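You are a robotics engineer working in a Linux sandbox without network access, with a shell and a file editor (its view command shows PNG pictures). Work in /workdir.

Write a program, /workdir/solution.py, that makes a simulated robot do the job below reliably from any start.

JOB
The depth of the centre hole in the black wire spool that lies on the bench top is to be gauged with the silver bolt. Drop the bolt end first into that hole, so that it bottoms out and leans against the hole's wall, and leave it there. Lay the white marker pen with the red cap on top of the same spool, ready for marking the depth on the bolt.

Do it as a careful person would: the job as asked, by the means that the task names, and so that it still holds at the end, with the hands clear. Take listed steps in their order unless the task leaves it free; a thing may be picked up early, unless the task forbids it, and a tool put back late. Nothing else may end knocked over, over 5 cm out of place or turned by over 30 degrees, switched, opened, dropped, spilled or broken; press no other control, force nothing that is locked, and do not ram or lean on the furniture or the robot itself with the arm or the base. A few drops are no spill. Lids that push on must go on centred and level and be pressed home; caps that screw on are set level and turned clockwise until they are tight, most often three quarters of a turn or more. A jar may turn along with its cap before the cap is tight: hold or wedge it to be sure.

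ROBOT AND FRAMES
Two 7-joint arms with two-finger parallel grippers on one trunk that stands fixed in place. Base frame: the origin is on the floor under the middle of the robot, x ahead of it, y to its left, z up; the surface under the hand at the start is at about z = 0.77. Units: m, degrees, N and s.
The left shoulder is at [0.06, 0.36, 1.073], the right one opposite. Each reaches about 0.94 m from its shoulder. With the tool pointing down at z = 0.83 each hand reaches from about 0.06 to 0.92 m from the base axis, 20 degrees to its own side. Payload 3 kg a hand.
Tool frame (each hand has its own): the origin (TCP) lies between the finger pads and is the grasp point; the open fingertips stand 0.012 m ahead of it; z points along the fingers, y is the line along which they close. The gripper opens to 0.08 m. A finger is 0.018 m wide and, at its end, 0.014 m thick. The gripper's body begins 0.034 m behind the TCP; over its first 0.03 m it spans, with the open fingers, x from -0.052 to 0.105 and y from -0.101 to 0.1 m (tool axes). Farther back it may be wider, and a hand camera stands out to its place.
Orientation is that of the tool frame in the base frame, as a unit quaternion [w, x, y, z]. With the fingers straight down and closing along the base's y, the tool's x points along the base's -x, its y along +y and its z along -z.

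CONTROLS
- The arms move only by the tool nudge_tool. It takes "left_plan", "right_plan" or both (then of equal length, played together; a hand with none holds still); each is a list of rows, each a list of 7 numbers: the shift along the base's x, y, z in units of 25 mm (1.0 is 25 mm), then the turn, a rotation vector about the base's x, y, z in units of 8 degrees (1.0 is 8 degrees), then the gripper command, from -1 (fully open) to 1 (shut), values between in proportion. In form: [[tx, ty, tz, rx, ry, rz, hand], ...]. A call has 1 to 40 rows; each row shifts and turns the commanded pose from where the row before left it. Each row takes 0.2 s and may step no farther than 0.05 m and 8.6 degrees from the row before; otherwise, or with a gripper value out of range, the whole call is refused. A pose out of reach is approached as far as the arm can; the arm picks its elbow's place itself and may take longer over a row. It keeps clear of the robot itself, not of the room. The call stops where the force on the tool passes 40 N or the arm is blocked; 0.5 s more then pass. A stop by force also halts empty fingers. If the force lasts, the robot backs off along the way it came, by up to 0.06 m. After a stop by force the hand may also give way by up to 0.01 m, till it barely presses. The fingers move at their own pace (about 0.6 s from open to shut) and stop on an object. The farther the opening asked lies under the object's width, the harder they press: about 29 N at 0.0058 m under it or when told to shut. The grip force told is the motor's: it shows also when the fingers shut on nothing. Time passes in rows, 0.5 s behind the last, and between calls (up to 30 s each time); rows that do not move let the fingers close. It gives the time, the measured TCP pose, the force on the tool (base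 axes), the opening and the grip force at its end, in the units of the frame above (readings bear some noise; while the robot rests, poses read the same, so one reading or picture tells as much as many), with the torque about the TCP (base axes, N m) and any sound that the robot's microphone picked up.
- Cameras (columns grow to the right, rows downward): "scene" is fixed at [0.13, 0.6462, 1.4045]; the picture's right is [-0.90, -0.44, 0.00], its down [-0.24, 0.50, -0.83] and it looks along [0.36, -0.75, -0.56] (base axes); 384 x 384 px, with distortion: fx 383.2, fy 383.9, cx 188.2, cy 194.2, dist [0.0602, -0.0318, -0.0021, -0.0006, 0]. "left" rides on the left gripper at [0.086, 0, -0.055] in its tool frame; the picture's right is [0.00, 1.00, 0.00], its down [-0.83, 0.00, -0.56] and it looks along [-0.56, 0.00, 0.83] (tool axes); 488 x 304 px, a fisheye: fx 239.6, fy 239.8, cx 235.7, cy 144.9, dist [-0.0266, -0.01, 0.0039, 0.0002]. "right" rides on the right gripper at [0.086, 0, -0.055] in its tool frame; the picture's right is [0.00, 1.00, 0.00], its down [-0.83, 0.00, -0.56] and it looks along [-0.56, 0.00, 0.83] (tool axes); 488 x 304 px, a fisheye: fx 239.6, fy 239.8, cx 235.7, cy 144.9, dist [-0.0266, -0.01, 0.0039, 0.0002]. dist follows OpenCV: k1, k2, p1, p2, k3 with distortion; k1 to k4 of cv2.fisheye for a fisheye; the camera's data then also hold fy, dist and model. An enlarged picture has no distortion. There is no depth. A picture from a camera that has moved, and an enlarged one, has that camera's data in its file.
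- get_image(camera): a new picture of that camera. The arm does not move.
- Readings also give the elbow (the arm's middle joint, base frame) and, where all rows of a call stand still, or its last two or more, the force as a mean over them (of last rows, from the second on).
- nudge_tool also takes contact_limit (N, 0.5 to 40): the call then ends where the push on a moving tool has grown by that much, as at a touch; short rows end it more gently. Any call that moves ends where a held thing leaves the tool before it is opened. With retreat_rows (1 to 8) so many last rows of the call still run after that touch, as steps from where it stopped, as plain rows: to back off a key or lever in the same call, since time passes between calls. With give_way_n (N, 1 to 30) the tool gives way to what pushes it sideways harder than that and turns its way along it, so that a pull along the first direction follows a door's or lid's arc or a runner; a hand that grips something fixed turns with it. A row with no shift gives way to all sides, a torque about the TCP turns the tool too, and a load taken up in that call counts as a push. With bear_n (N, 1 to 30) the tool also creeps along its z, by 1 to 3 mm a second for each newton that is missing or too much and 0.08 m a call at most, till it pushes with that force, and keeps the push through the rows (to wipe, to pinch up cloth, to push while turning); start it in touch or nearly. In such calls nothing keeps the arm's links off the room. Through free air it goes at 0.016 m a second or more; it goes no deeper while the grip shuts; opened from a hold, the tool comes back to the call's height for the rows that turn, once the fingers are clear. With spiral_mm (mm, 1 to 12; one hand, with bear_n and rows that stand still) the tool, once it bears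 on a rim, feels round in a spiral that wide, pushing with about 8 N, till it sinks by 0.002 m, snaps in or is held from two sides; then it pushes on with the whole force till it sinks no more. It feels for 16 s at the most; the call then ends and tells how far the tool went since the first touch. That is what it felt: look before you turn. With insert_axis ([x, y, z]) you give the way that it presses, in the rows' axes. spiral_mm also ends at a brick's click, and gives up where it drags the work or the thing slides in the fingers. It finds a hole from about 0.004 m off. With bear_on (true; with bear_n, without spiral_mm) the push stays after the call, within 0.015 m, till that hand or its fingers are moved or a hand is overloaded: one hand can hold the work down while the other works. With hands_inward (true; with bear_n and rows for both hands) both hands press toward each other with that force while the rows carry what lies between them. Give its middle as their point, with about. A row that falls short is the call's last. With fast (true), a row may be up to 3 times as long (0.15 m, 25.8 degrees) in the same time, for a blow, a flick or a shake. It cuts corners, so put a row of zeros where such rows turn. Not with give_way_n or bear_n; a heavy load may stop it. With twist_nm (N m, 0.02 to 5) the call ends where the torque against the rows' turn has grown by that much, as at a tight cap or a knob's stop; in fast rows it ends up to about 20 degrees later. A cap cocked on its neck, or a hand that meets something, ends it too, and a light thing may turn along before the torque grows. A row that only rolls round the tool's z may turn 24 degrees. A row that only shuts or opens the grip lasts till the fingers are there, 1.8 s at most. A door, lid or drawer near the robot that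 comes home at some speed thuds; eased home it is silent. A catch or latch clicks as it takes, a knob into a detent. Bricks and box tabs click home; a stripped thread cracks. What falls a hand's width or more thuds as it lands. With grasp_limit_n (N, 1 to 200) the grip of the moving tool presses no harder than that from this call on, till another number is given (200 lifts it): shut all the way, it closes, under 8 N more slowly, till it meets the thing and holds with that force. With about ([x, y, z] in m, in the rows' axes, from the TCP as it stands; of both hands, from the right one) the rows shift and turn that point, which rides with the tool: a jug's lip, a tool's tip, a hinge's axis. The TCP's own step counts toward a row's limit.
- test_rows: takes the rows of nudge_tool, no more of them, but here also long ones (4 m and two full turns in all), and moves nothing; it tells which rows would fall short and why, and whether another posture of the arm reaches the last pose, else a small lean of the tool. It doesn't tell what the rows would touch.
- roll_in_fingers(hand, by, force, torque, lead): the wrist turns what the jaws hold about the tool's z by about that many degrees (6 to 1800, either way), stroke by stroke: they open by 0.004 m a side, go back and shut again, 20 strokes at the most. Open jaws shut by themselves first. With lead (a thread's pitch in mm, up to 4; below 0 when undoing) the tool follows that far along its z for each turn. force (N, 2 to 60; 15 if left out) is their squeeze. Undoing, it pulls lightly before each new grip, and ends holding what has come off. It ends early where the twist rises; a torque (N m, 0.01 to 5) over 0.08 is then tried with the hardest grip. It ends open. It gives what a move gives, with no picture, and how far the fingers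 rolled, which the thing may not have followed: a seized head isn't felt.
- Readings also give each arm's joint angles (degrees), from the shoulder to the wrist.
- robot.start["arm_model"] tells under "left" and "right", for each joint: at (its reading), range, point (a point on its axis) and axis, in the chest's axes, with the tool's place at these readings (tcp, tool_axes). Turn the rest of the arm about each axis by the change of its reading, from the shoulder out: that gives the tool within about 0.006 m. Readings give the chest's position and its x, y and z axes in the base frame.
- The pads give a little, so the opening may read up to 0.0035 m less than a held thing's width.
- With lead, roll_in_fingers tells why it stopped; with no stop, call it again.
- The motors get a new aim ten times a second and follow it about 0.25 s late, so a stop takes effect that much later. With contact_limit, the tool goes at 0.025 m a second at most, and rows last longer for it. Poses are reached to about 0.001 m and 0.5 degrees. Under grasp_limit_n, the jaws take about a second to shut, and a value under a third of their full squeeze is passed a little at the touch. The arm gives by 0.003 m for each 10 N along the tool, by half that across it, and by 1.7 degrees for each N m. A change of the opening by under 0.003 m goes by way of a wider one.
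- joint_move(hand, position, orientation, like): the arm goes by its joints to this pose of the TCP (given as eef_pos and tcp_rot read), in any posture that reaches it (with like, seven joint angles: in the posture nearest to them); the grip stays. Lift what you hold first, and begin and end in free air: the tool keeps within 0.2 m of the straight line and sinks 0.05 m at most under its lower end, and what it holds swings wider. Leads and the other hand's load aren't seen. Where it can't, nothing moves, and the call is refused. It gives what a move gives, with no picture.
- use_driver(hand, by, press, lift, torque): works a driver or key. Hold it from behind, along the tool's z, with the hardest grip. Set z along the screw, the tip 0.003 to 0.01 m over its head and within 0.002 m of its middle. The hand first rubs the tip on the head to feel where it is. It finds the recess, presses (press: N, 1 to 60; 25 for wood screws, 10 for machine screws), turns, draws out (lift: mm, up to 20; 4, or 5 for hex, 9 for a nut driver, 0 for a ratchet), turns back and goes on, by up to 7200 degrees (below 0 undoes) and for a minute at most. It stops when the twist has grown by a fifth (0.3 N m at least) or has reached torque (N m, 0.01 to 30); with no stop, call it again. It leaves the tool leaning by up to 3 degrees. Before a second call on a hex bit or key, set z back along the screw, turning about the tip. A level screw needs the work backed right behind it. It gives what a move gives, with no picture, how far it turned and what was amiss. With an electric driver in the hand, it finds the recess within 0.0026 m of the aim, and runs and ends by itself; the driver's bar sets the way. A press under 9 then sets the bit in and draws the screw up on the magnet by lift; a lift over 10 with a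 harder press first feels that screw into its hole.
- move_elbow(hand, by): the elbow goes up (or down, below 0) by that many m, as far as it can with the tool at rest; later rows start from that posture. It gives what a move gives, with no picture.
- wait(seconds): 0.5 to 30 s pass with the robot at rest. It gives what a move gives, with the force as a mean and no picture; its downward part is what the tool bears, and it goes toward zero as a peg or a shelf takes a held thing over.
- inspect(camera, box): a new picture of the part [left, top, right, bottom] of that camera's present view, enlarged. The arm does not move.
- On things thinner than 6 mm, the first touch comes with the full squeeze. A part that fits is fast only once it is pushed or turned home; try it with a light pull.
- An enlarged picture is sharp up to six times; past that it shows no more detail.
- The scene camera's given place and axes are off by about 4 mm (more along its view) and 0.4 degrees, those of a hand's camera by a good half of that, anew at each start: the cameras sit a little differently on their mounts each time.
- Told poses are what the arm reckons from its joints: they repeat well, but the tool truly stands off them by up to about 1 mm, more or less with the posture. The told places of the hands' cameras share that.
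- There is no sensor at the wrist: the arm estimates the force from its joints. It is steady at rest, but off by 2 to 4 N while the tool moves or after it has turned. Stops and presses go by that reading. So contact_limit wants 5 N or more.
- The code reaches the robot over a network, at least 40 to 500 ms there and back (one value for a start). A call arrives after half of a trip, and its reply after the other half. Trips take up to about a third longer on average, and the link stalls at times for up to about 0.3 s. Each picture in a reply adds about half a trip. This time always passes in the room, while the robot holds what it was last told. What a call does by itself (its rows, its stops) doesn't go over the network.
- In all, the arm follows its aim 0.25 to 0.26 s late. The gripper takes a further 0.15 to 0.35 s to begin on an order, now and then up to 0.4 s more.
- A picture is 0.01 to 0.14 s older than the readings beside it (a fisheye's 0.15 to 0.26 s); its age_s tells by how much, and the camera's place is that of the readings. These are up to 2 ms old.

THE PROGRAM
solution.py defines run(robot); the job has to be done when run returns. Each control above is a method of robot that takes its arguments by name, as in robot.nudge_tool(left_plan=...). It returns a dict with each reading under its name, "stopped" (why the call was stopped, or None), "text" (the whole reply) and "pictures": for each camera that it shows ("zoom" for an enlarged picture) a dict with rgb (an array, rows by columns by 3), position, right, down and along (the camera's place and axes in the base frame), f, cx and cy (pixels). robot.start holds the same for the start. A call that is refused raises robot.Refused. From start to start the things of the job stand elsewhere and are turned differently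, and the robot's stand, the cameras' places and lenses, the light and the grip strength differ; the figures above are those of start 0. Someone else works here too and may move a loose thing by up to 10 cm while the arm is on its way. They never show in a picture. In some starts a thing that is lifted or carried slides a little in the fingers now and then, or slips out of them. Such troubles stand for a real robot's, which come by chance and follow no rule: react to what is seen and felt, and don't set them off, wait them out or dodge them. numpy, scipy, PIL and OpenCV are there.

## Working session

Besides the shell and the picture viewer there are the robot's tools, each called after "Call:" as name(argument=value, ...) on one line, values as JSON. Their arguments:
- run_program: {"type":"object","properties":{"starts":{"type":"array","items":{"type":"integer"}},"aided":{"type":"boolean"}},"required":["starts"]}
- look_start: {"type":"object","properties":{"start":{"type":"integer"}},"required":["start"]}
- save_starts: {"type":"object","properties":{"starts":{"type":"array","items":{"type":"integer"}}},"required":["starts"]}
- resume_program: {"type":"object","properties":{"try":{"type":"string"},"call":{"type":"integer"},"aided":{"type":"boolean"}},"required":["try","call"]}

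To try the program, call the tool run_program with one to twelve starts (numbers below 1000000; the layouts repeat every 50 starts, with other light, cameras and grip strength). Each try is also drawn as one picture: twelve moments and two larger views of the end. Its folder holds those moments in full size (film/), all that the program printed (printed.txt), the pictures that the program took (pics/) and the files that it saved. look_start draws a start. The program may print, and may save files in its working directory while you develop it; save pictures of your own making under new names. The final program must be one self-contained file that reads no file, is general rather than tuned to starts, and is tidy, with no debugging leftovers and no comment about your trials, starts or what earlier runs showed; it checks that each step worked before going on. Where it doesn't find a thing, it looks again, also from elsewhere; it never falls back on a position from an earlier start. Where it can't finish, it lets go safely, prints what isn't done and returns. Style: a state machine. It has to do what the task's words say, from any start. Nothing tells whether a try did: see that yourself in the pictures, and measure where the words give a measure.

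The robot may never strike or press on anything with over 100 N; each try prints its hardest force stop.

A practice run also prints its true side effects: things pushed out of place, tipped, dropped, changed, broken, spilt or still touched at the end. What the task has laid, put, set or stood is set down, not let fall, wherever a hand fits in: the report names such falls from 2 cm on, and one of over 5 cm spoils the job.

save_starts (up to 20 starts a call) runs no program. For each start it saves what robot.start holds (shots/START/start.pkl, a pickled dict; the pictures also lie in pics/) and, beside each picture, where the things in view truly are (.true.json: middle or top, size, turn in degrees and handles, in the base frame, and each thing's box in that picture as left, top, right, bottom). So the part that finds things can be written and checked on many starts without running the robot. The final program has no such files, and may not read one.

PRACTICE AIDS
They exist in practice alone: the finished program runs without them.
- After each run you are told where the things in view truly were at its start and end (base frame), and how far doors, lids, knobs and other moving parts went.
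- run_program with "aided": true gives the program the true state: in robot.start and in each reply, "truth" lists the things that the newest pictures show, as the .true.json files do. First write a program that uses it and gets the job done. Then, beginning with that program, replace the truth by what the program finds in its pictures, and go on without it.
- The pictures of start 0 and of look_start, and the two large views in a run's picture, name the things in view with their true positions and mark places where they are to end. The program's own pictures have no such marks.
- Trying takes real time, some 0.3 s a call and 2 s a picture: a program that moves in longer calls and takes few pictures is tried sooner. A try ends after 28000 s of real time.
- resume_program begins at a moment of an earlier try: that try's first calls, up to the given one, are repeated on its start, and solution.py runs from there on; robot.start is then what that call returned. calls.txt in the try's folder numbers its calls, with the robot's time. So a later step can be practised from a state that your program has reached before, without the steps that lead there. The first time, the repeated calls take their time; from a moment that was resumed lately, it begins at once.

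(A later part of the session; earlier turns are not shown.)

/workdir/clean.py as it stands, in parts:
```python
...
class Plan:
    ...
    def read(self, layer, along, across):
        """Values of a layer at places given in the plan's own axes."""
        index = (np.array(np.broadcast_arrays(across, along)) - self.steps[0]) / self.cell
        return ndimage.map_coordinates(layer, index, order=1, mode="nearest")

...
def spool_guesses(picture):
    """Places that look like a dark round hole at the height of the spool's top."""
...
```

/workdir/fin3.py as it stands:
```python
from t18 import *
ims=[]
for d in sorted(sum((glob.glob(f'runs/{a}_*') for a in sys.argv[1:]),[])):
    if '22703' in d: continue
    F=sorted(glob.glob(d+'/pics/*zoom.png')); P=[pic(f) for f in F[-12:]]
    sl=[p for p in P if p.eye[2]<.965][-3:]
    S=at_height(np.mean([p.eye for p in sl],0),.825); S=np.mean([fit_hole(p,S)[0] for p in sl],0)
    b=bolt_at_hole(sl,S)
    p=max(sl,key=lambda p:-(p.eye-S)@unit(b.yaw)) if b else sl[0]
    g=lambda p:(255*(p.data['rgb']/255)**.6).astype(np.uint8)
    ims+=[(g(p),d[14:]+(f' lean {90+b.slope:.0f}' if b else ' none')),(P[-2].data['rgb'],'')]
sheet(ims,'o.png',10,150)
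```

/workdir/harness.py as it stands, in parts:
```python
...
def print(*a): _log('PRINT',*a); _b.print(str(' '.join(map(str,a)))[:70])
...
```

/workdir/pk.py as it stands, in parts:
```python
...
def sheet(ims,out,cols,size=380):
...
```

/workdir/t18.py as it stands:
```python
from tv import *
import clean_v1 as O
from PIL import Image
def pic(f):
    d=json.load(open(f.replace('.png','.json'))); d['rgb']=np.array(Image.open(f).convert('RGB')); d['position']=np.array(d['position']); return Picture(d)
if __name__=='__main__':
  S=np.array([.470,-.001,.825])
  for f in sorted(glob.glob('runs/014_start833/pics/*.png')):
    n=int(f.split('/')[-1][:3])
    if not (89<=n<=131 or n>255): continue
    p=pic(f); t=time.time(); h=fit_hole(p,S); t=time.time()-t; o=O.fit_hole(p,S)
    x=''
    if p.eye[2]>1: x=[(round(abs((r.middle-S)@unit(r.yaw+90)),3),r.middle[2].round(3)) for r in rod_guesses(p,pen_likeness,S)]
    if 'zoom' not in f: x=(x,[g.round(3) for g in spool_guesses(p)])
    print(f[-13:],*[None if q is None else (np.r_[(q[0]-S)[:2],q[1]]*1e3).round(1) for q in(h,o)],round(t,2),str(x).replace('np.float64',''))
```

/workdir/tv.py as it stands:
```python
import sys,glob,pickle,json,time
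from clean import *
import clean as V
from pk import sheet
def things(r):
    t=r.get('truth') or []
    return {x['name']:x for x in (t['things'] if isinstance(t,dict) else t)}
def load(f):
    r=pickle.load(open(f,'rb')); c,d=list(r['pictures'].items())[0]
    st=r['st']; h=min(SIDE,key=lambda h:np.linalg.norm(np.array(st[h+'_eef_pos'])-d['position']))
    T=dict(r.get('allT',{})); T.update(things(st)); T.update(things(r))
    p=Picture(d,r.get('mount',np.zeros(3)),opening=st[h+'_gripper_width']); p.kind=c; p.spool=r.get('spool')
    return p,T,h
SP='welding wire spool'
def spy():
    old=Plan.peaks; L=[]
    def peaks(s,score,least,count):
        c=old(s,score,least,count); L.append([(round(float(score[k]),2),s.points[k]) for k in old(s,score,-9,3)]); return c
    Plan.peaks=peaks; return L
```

```bash
cd /workdir; python3 fin3.py 044 045; python3 - <<'E'
from t18 import *
for d,o in (('044_start27128','o2.png'),('044_start26748','o3.png')):
    F=sorted(glob.glob(f'runs/{d}/pics/*.png'))[3:43]
    ims=[]
    for f in F:
        p=pic(f); ims.append((p.data['rgb'],f.split('/')[-1][:3]+' z%.2f'%p.tcp[2]))
    sheet(ims[:24] if '27128' in d else ims[:32],o,8,190)
    if '27128' in d:
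        for f in F[:20]:
            p=pic(f); print(f[-12:],p.tcp.round(3),[g[:2].round(3) for g in spool_guesses(p)[:1]])
E
head -40 runs/044_start27128/calls.txt | tr '\n' ';'
echo; echo tries $(ls -d runs/04[1-5]_* | wc -l) done $(grep -l '^Done' runs/04[1-5]_*/printed.txt | wc -l) with-slips $(grep -l slipped runs/04[1-5]_*/printed.txt | wc -l); cat runs/04[1-5]_*/printed.txt | sort | uniq -c
```

```text
005_left.png [0.513 0.22  1.092] [array([ 0.528, -0.053])]
008_zoom.png [ 0.574 -0.026  0.957] [array([ 0.532, -0.053])]
011_zoom.png [ 0.534 -0.05   0.914] [array([ 0.531, -0.053])]
013_zoom.png [ 0.531 -0.057  0.914] [array([ 0.528, -0.051])]
016_zoom.png [ 0.527 -0.051  0.914] [array([ 0.53 , -0.048])]
020_left.png [0.513 0.22  1.093] [array([ 0.529, -0.052])]
023_zoom.png [0.521 0.078 0.89 ] []
029_left.png [0.467 0.08  0.813] []
035_left.png [0.53  0.009 0.874] [array([ 0.482, -0.127])]
041_left.png [0.512 0.22  1.093] [array([ 0.481, -0.131])]
042_zoom.png [0.512 0.22  1.093] [array([ 0.483, -0.131])]
045_left.png [ 0.426 -0.116  0.875] []
056_left.png [ 0.478 -0.116  1.022] [array([ 0.481, -0.133])]
060_zoom.png [ 0.487 -0.134  0.915] [array([ 0.483, -0.133])]
063_zoom.png [ 0.485 -0.129  0.915] [array([ 0.482, -0.132])]
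065_zoom.png [ 0.48  -0.132  0.915] [array([ 0.482, -0.133])]
069_zoom.png [ 0.56  -0.31   0.891] []
072_zoom.png [ 0.467 -0.129  0.947] []
77_right.png [ 0.42  -0.139  0.872] [array([ 0.483, -0.13 ])]
84_right.png [ 0.498 -0.176  0.909] [array([ 0.483, -0.13 ])]
1 3.1 s nudge_tool;2 3.2 s test_rows;3 5.8 s nudge_tool;4 5.8 s get_image;5 6.2 s test_rows;6 9.5 s nudge_tool;7 9.6 s inspect;8 12.1 s nudge_tool;9 12.1 s inspect;10 16.8 s nudge_tool;11 16.8 s inspect;12 21.6 s nudge_tool;13 21.7 s inspect;14 21.8 s test_rows;15 28.8 s nudge_tool;16 28.9 s get_image;17 30.5 s test_rows;18 33.7 s nudge_tool;19 33.8 s inspect;20 34.2 s test_rows;21 38.4 s nudge_tool;22 41.8 s nudge_tool;23 41.8 s get_image;24 49.0 s nudge_tool;25 51.1 s nudge_tool;26 51.2 s test_rows;27 54.0 s nudge_tool;28 54.1 s get_image;29 55.4 s nudge_tool;30 55.5 s test_rows;31 59.4 s nudge_tool;32 59.5 s get_image;33 59.8 s inspect;34 60.0 s test_rows;35 64.1 s nudge_tool;36 64.2 s get_image;37 65.8 s nudge_tool;38 67.0 s nudge_tool;39 74.0 s nudge_tool;40 75.4 s nudge_tool;
tries 60 done 60 with-slips 17
     60 Done: the bolt leans in the hole and the pen lies on the spool.
     18 The bolt has moved.
      4 The pen has moved.
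     25 drop_bolt: the held thing slipped out
      8 free_bolt: the held thing slipped out
      4 lay_pen: the held thing slipped out
      5 pick_bolt: the held thing slipped out
```

View /workdir/o.png

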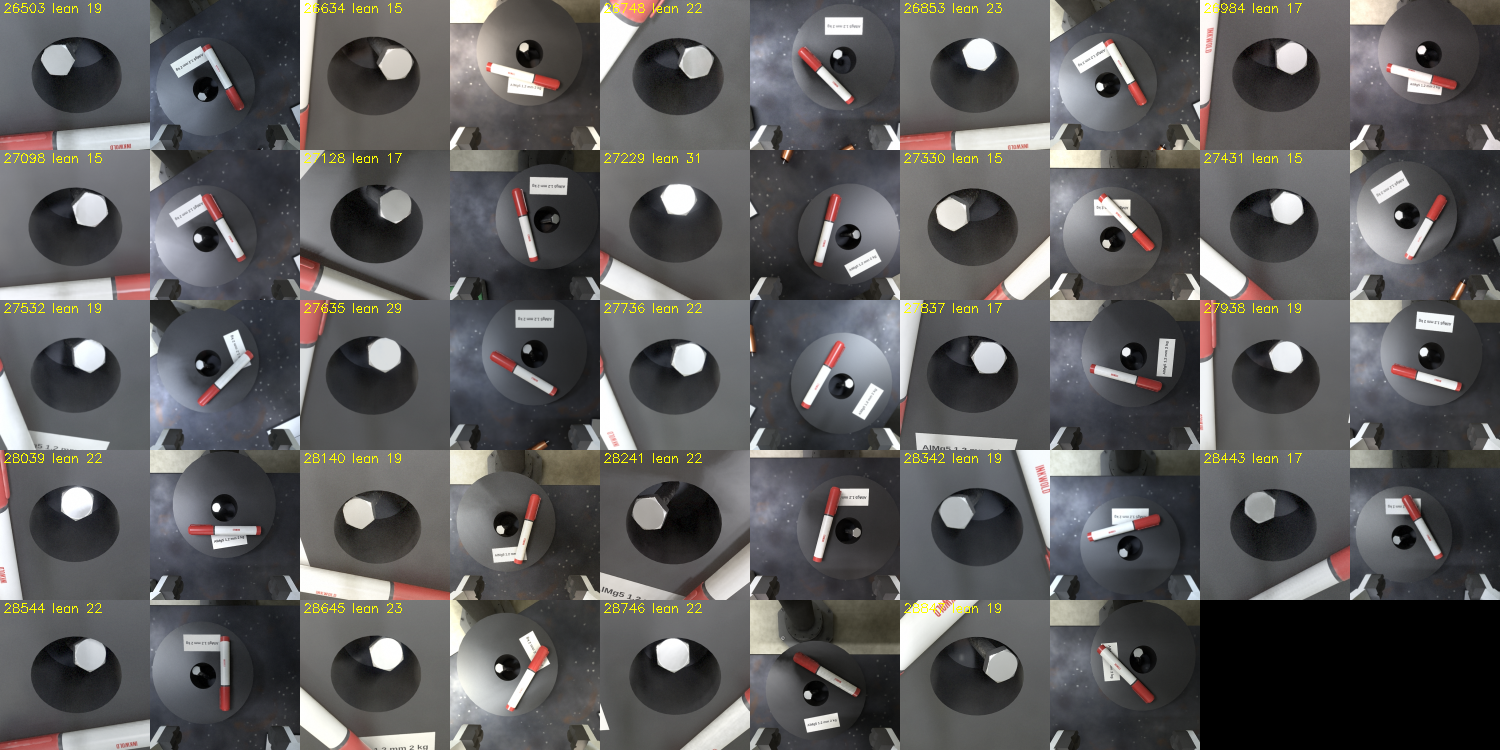

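View /workdir/o2.png

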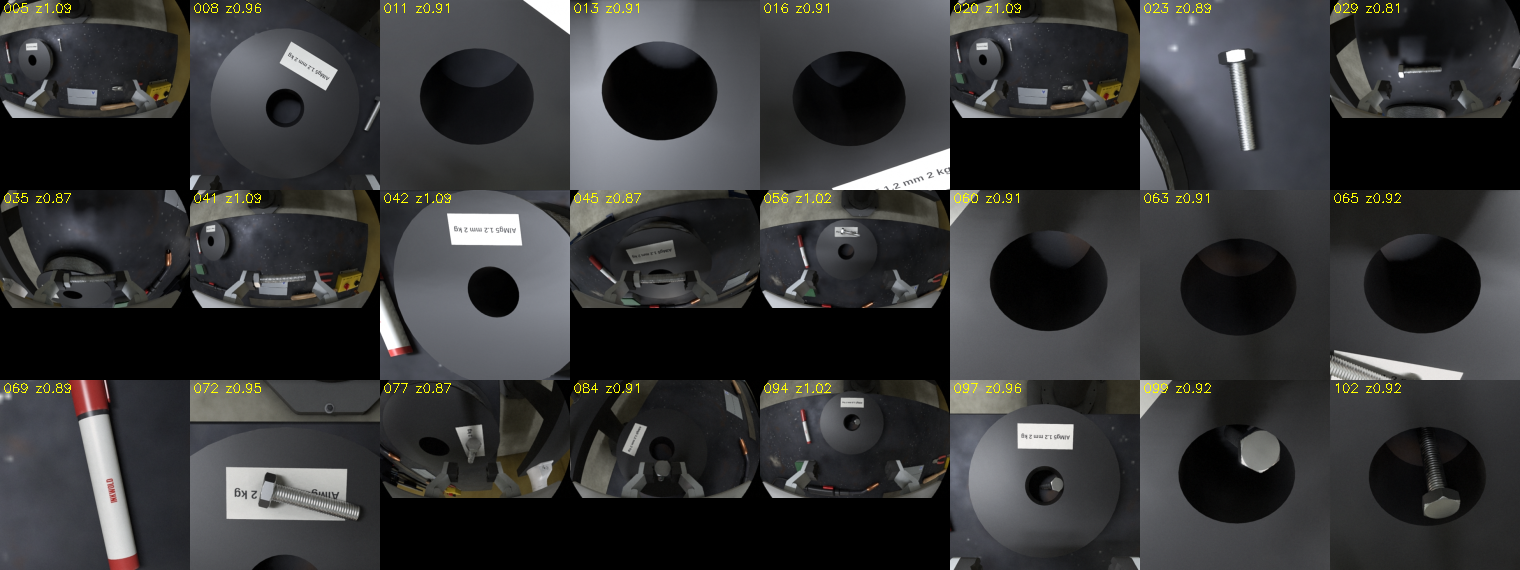

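View /workdir/o3.png

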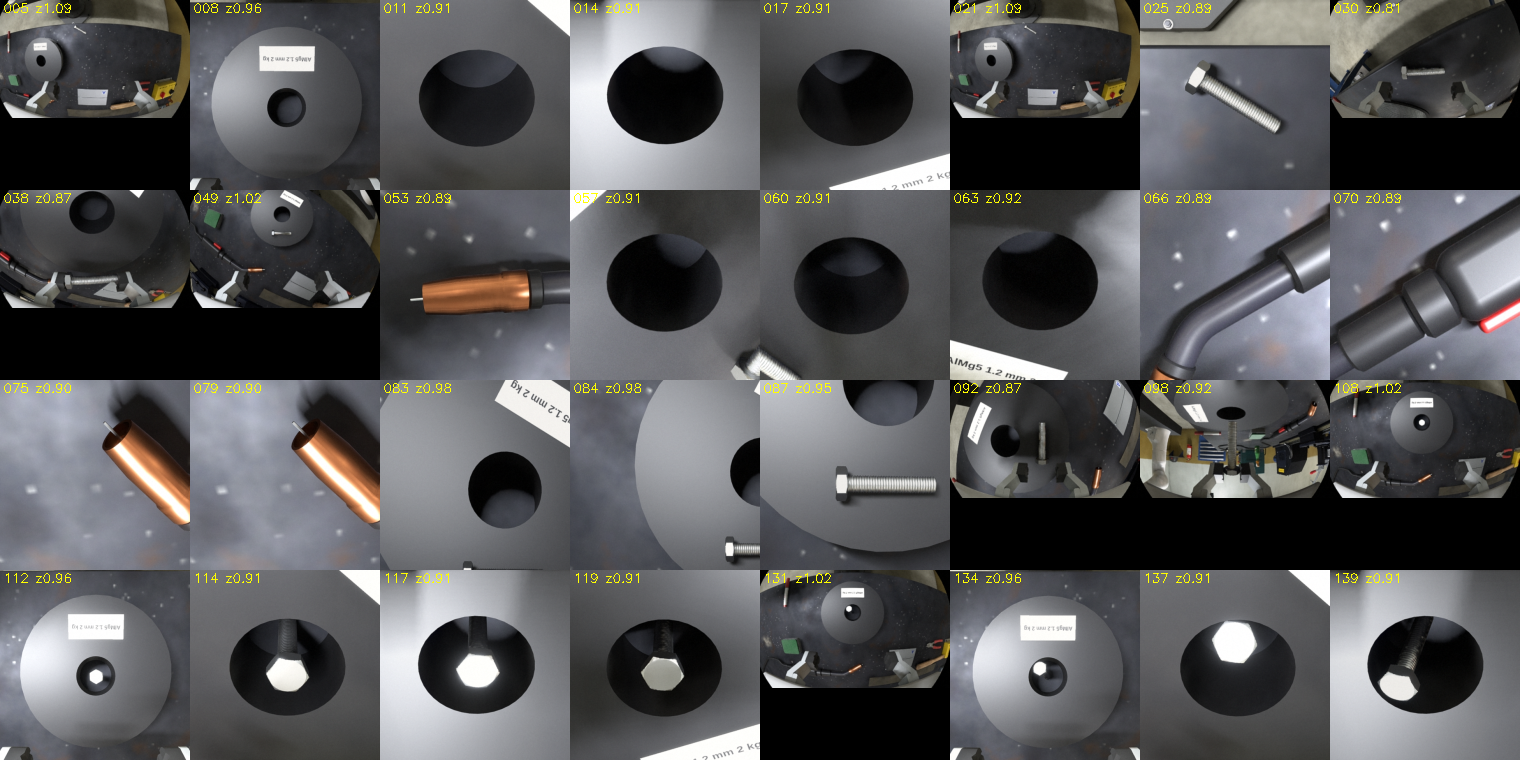

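```bash
cd /workdir; cp clean.py clean_v6.py; cp part_motion.py part_motion_v6.py; md5sum solution.py runs/045_start28847/solution.py; python3 - <<'E'
import ast,re
s=open('solution.py').read(); t=ast.parse(s)
defs=[n.name for n in ast.walk(t) if isinstance(n,(ast.FunctionDef,ast.ClassDef))]+[x.id for n in t.body if isinstance(n,ast.Assign) for g in n.targets for x in ast.walk(g) if isinstance(x,ast.Name)]
print('unused',[d for d in set(defs) if len(re.findall(r'\b'+d+r'\b',s,re.I))<2])
print('longest line',max(map(len,s.splitlines())))
print('leftovers',re.findall(r'(?i)\bopen\(|truth|pickle|debug|todo|imwrite|trial|\.save\(',s))
E
```

```text
88cddb815cae5b8c47770ab9615ca84f  solution.py
88cddb815cae5b8c47770ab9615ca84f  runs/045_start28847/solution.py
unused []
longest line 116
leftovers []
```

View /workdir/runs/041_start22703/film.png

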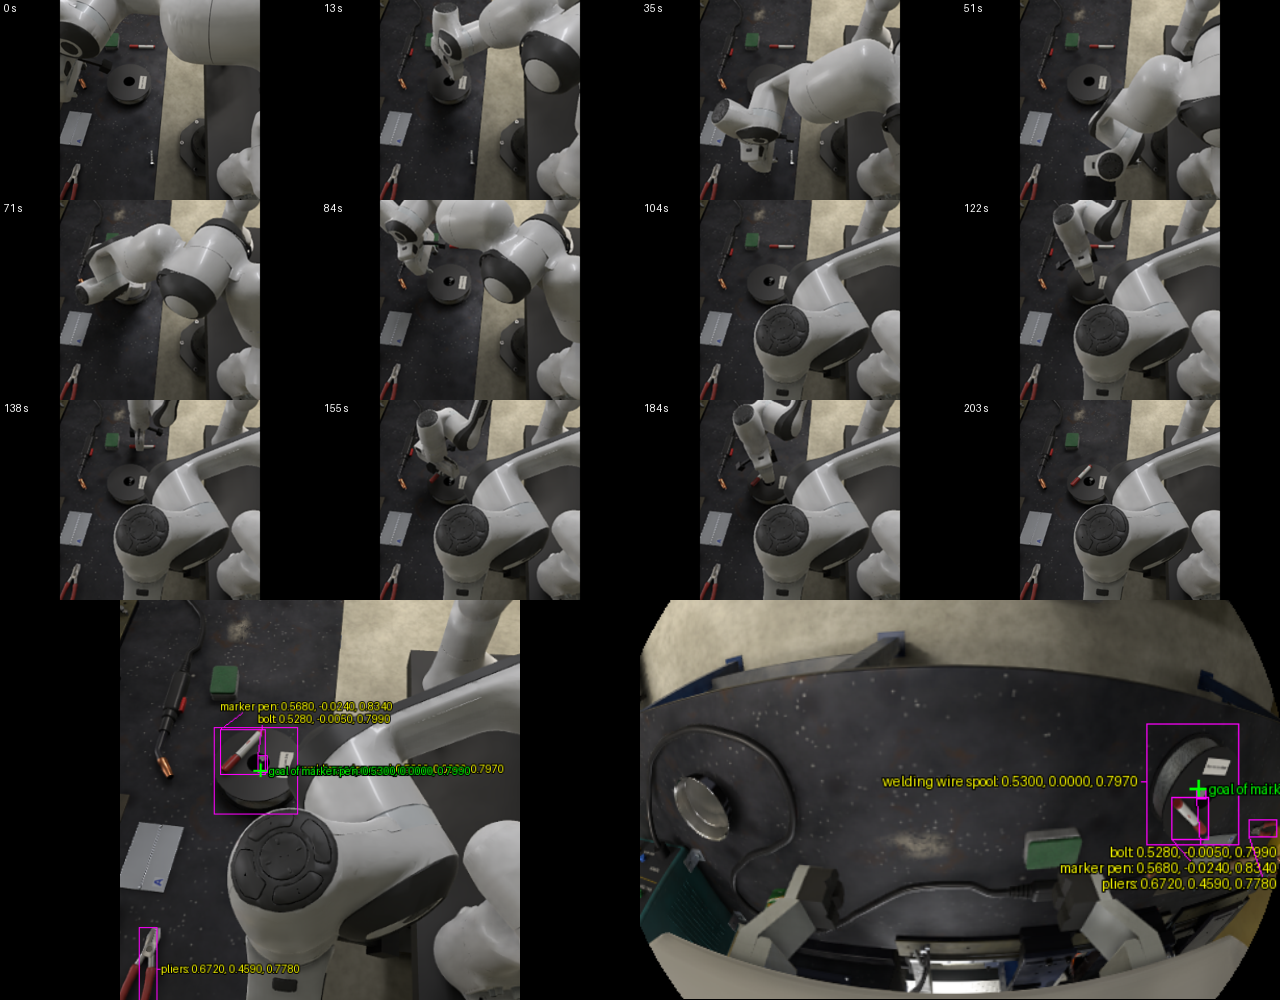

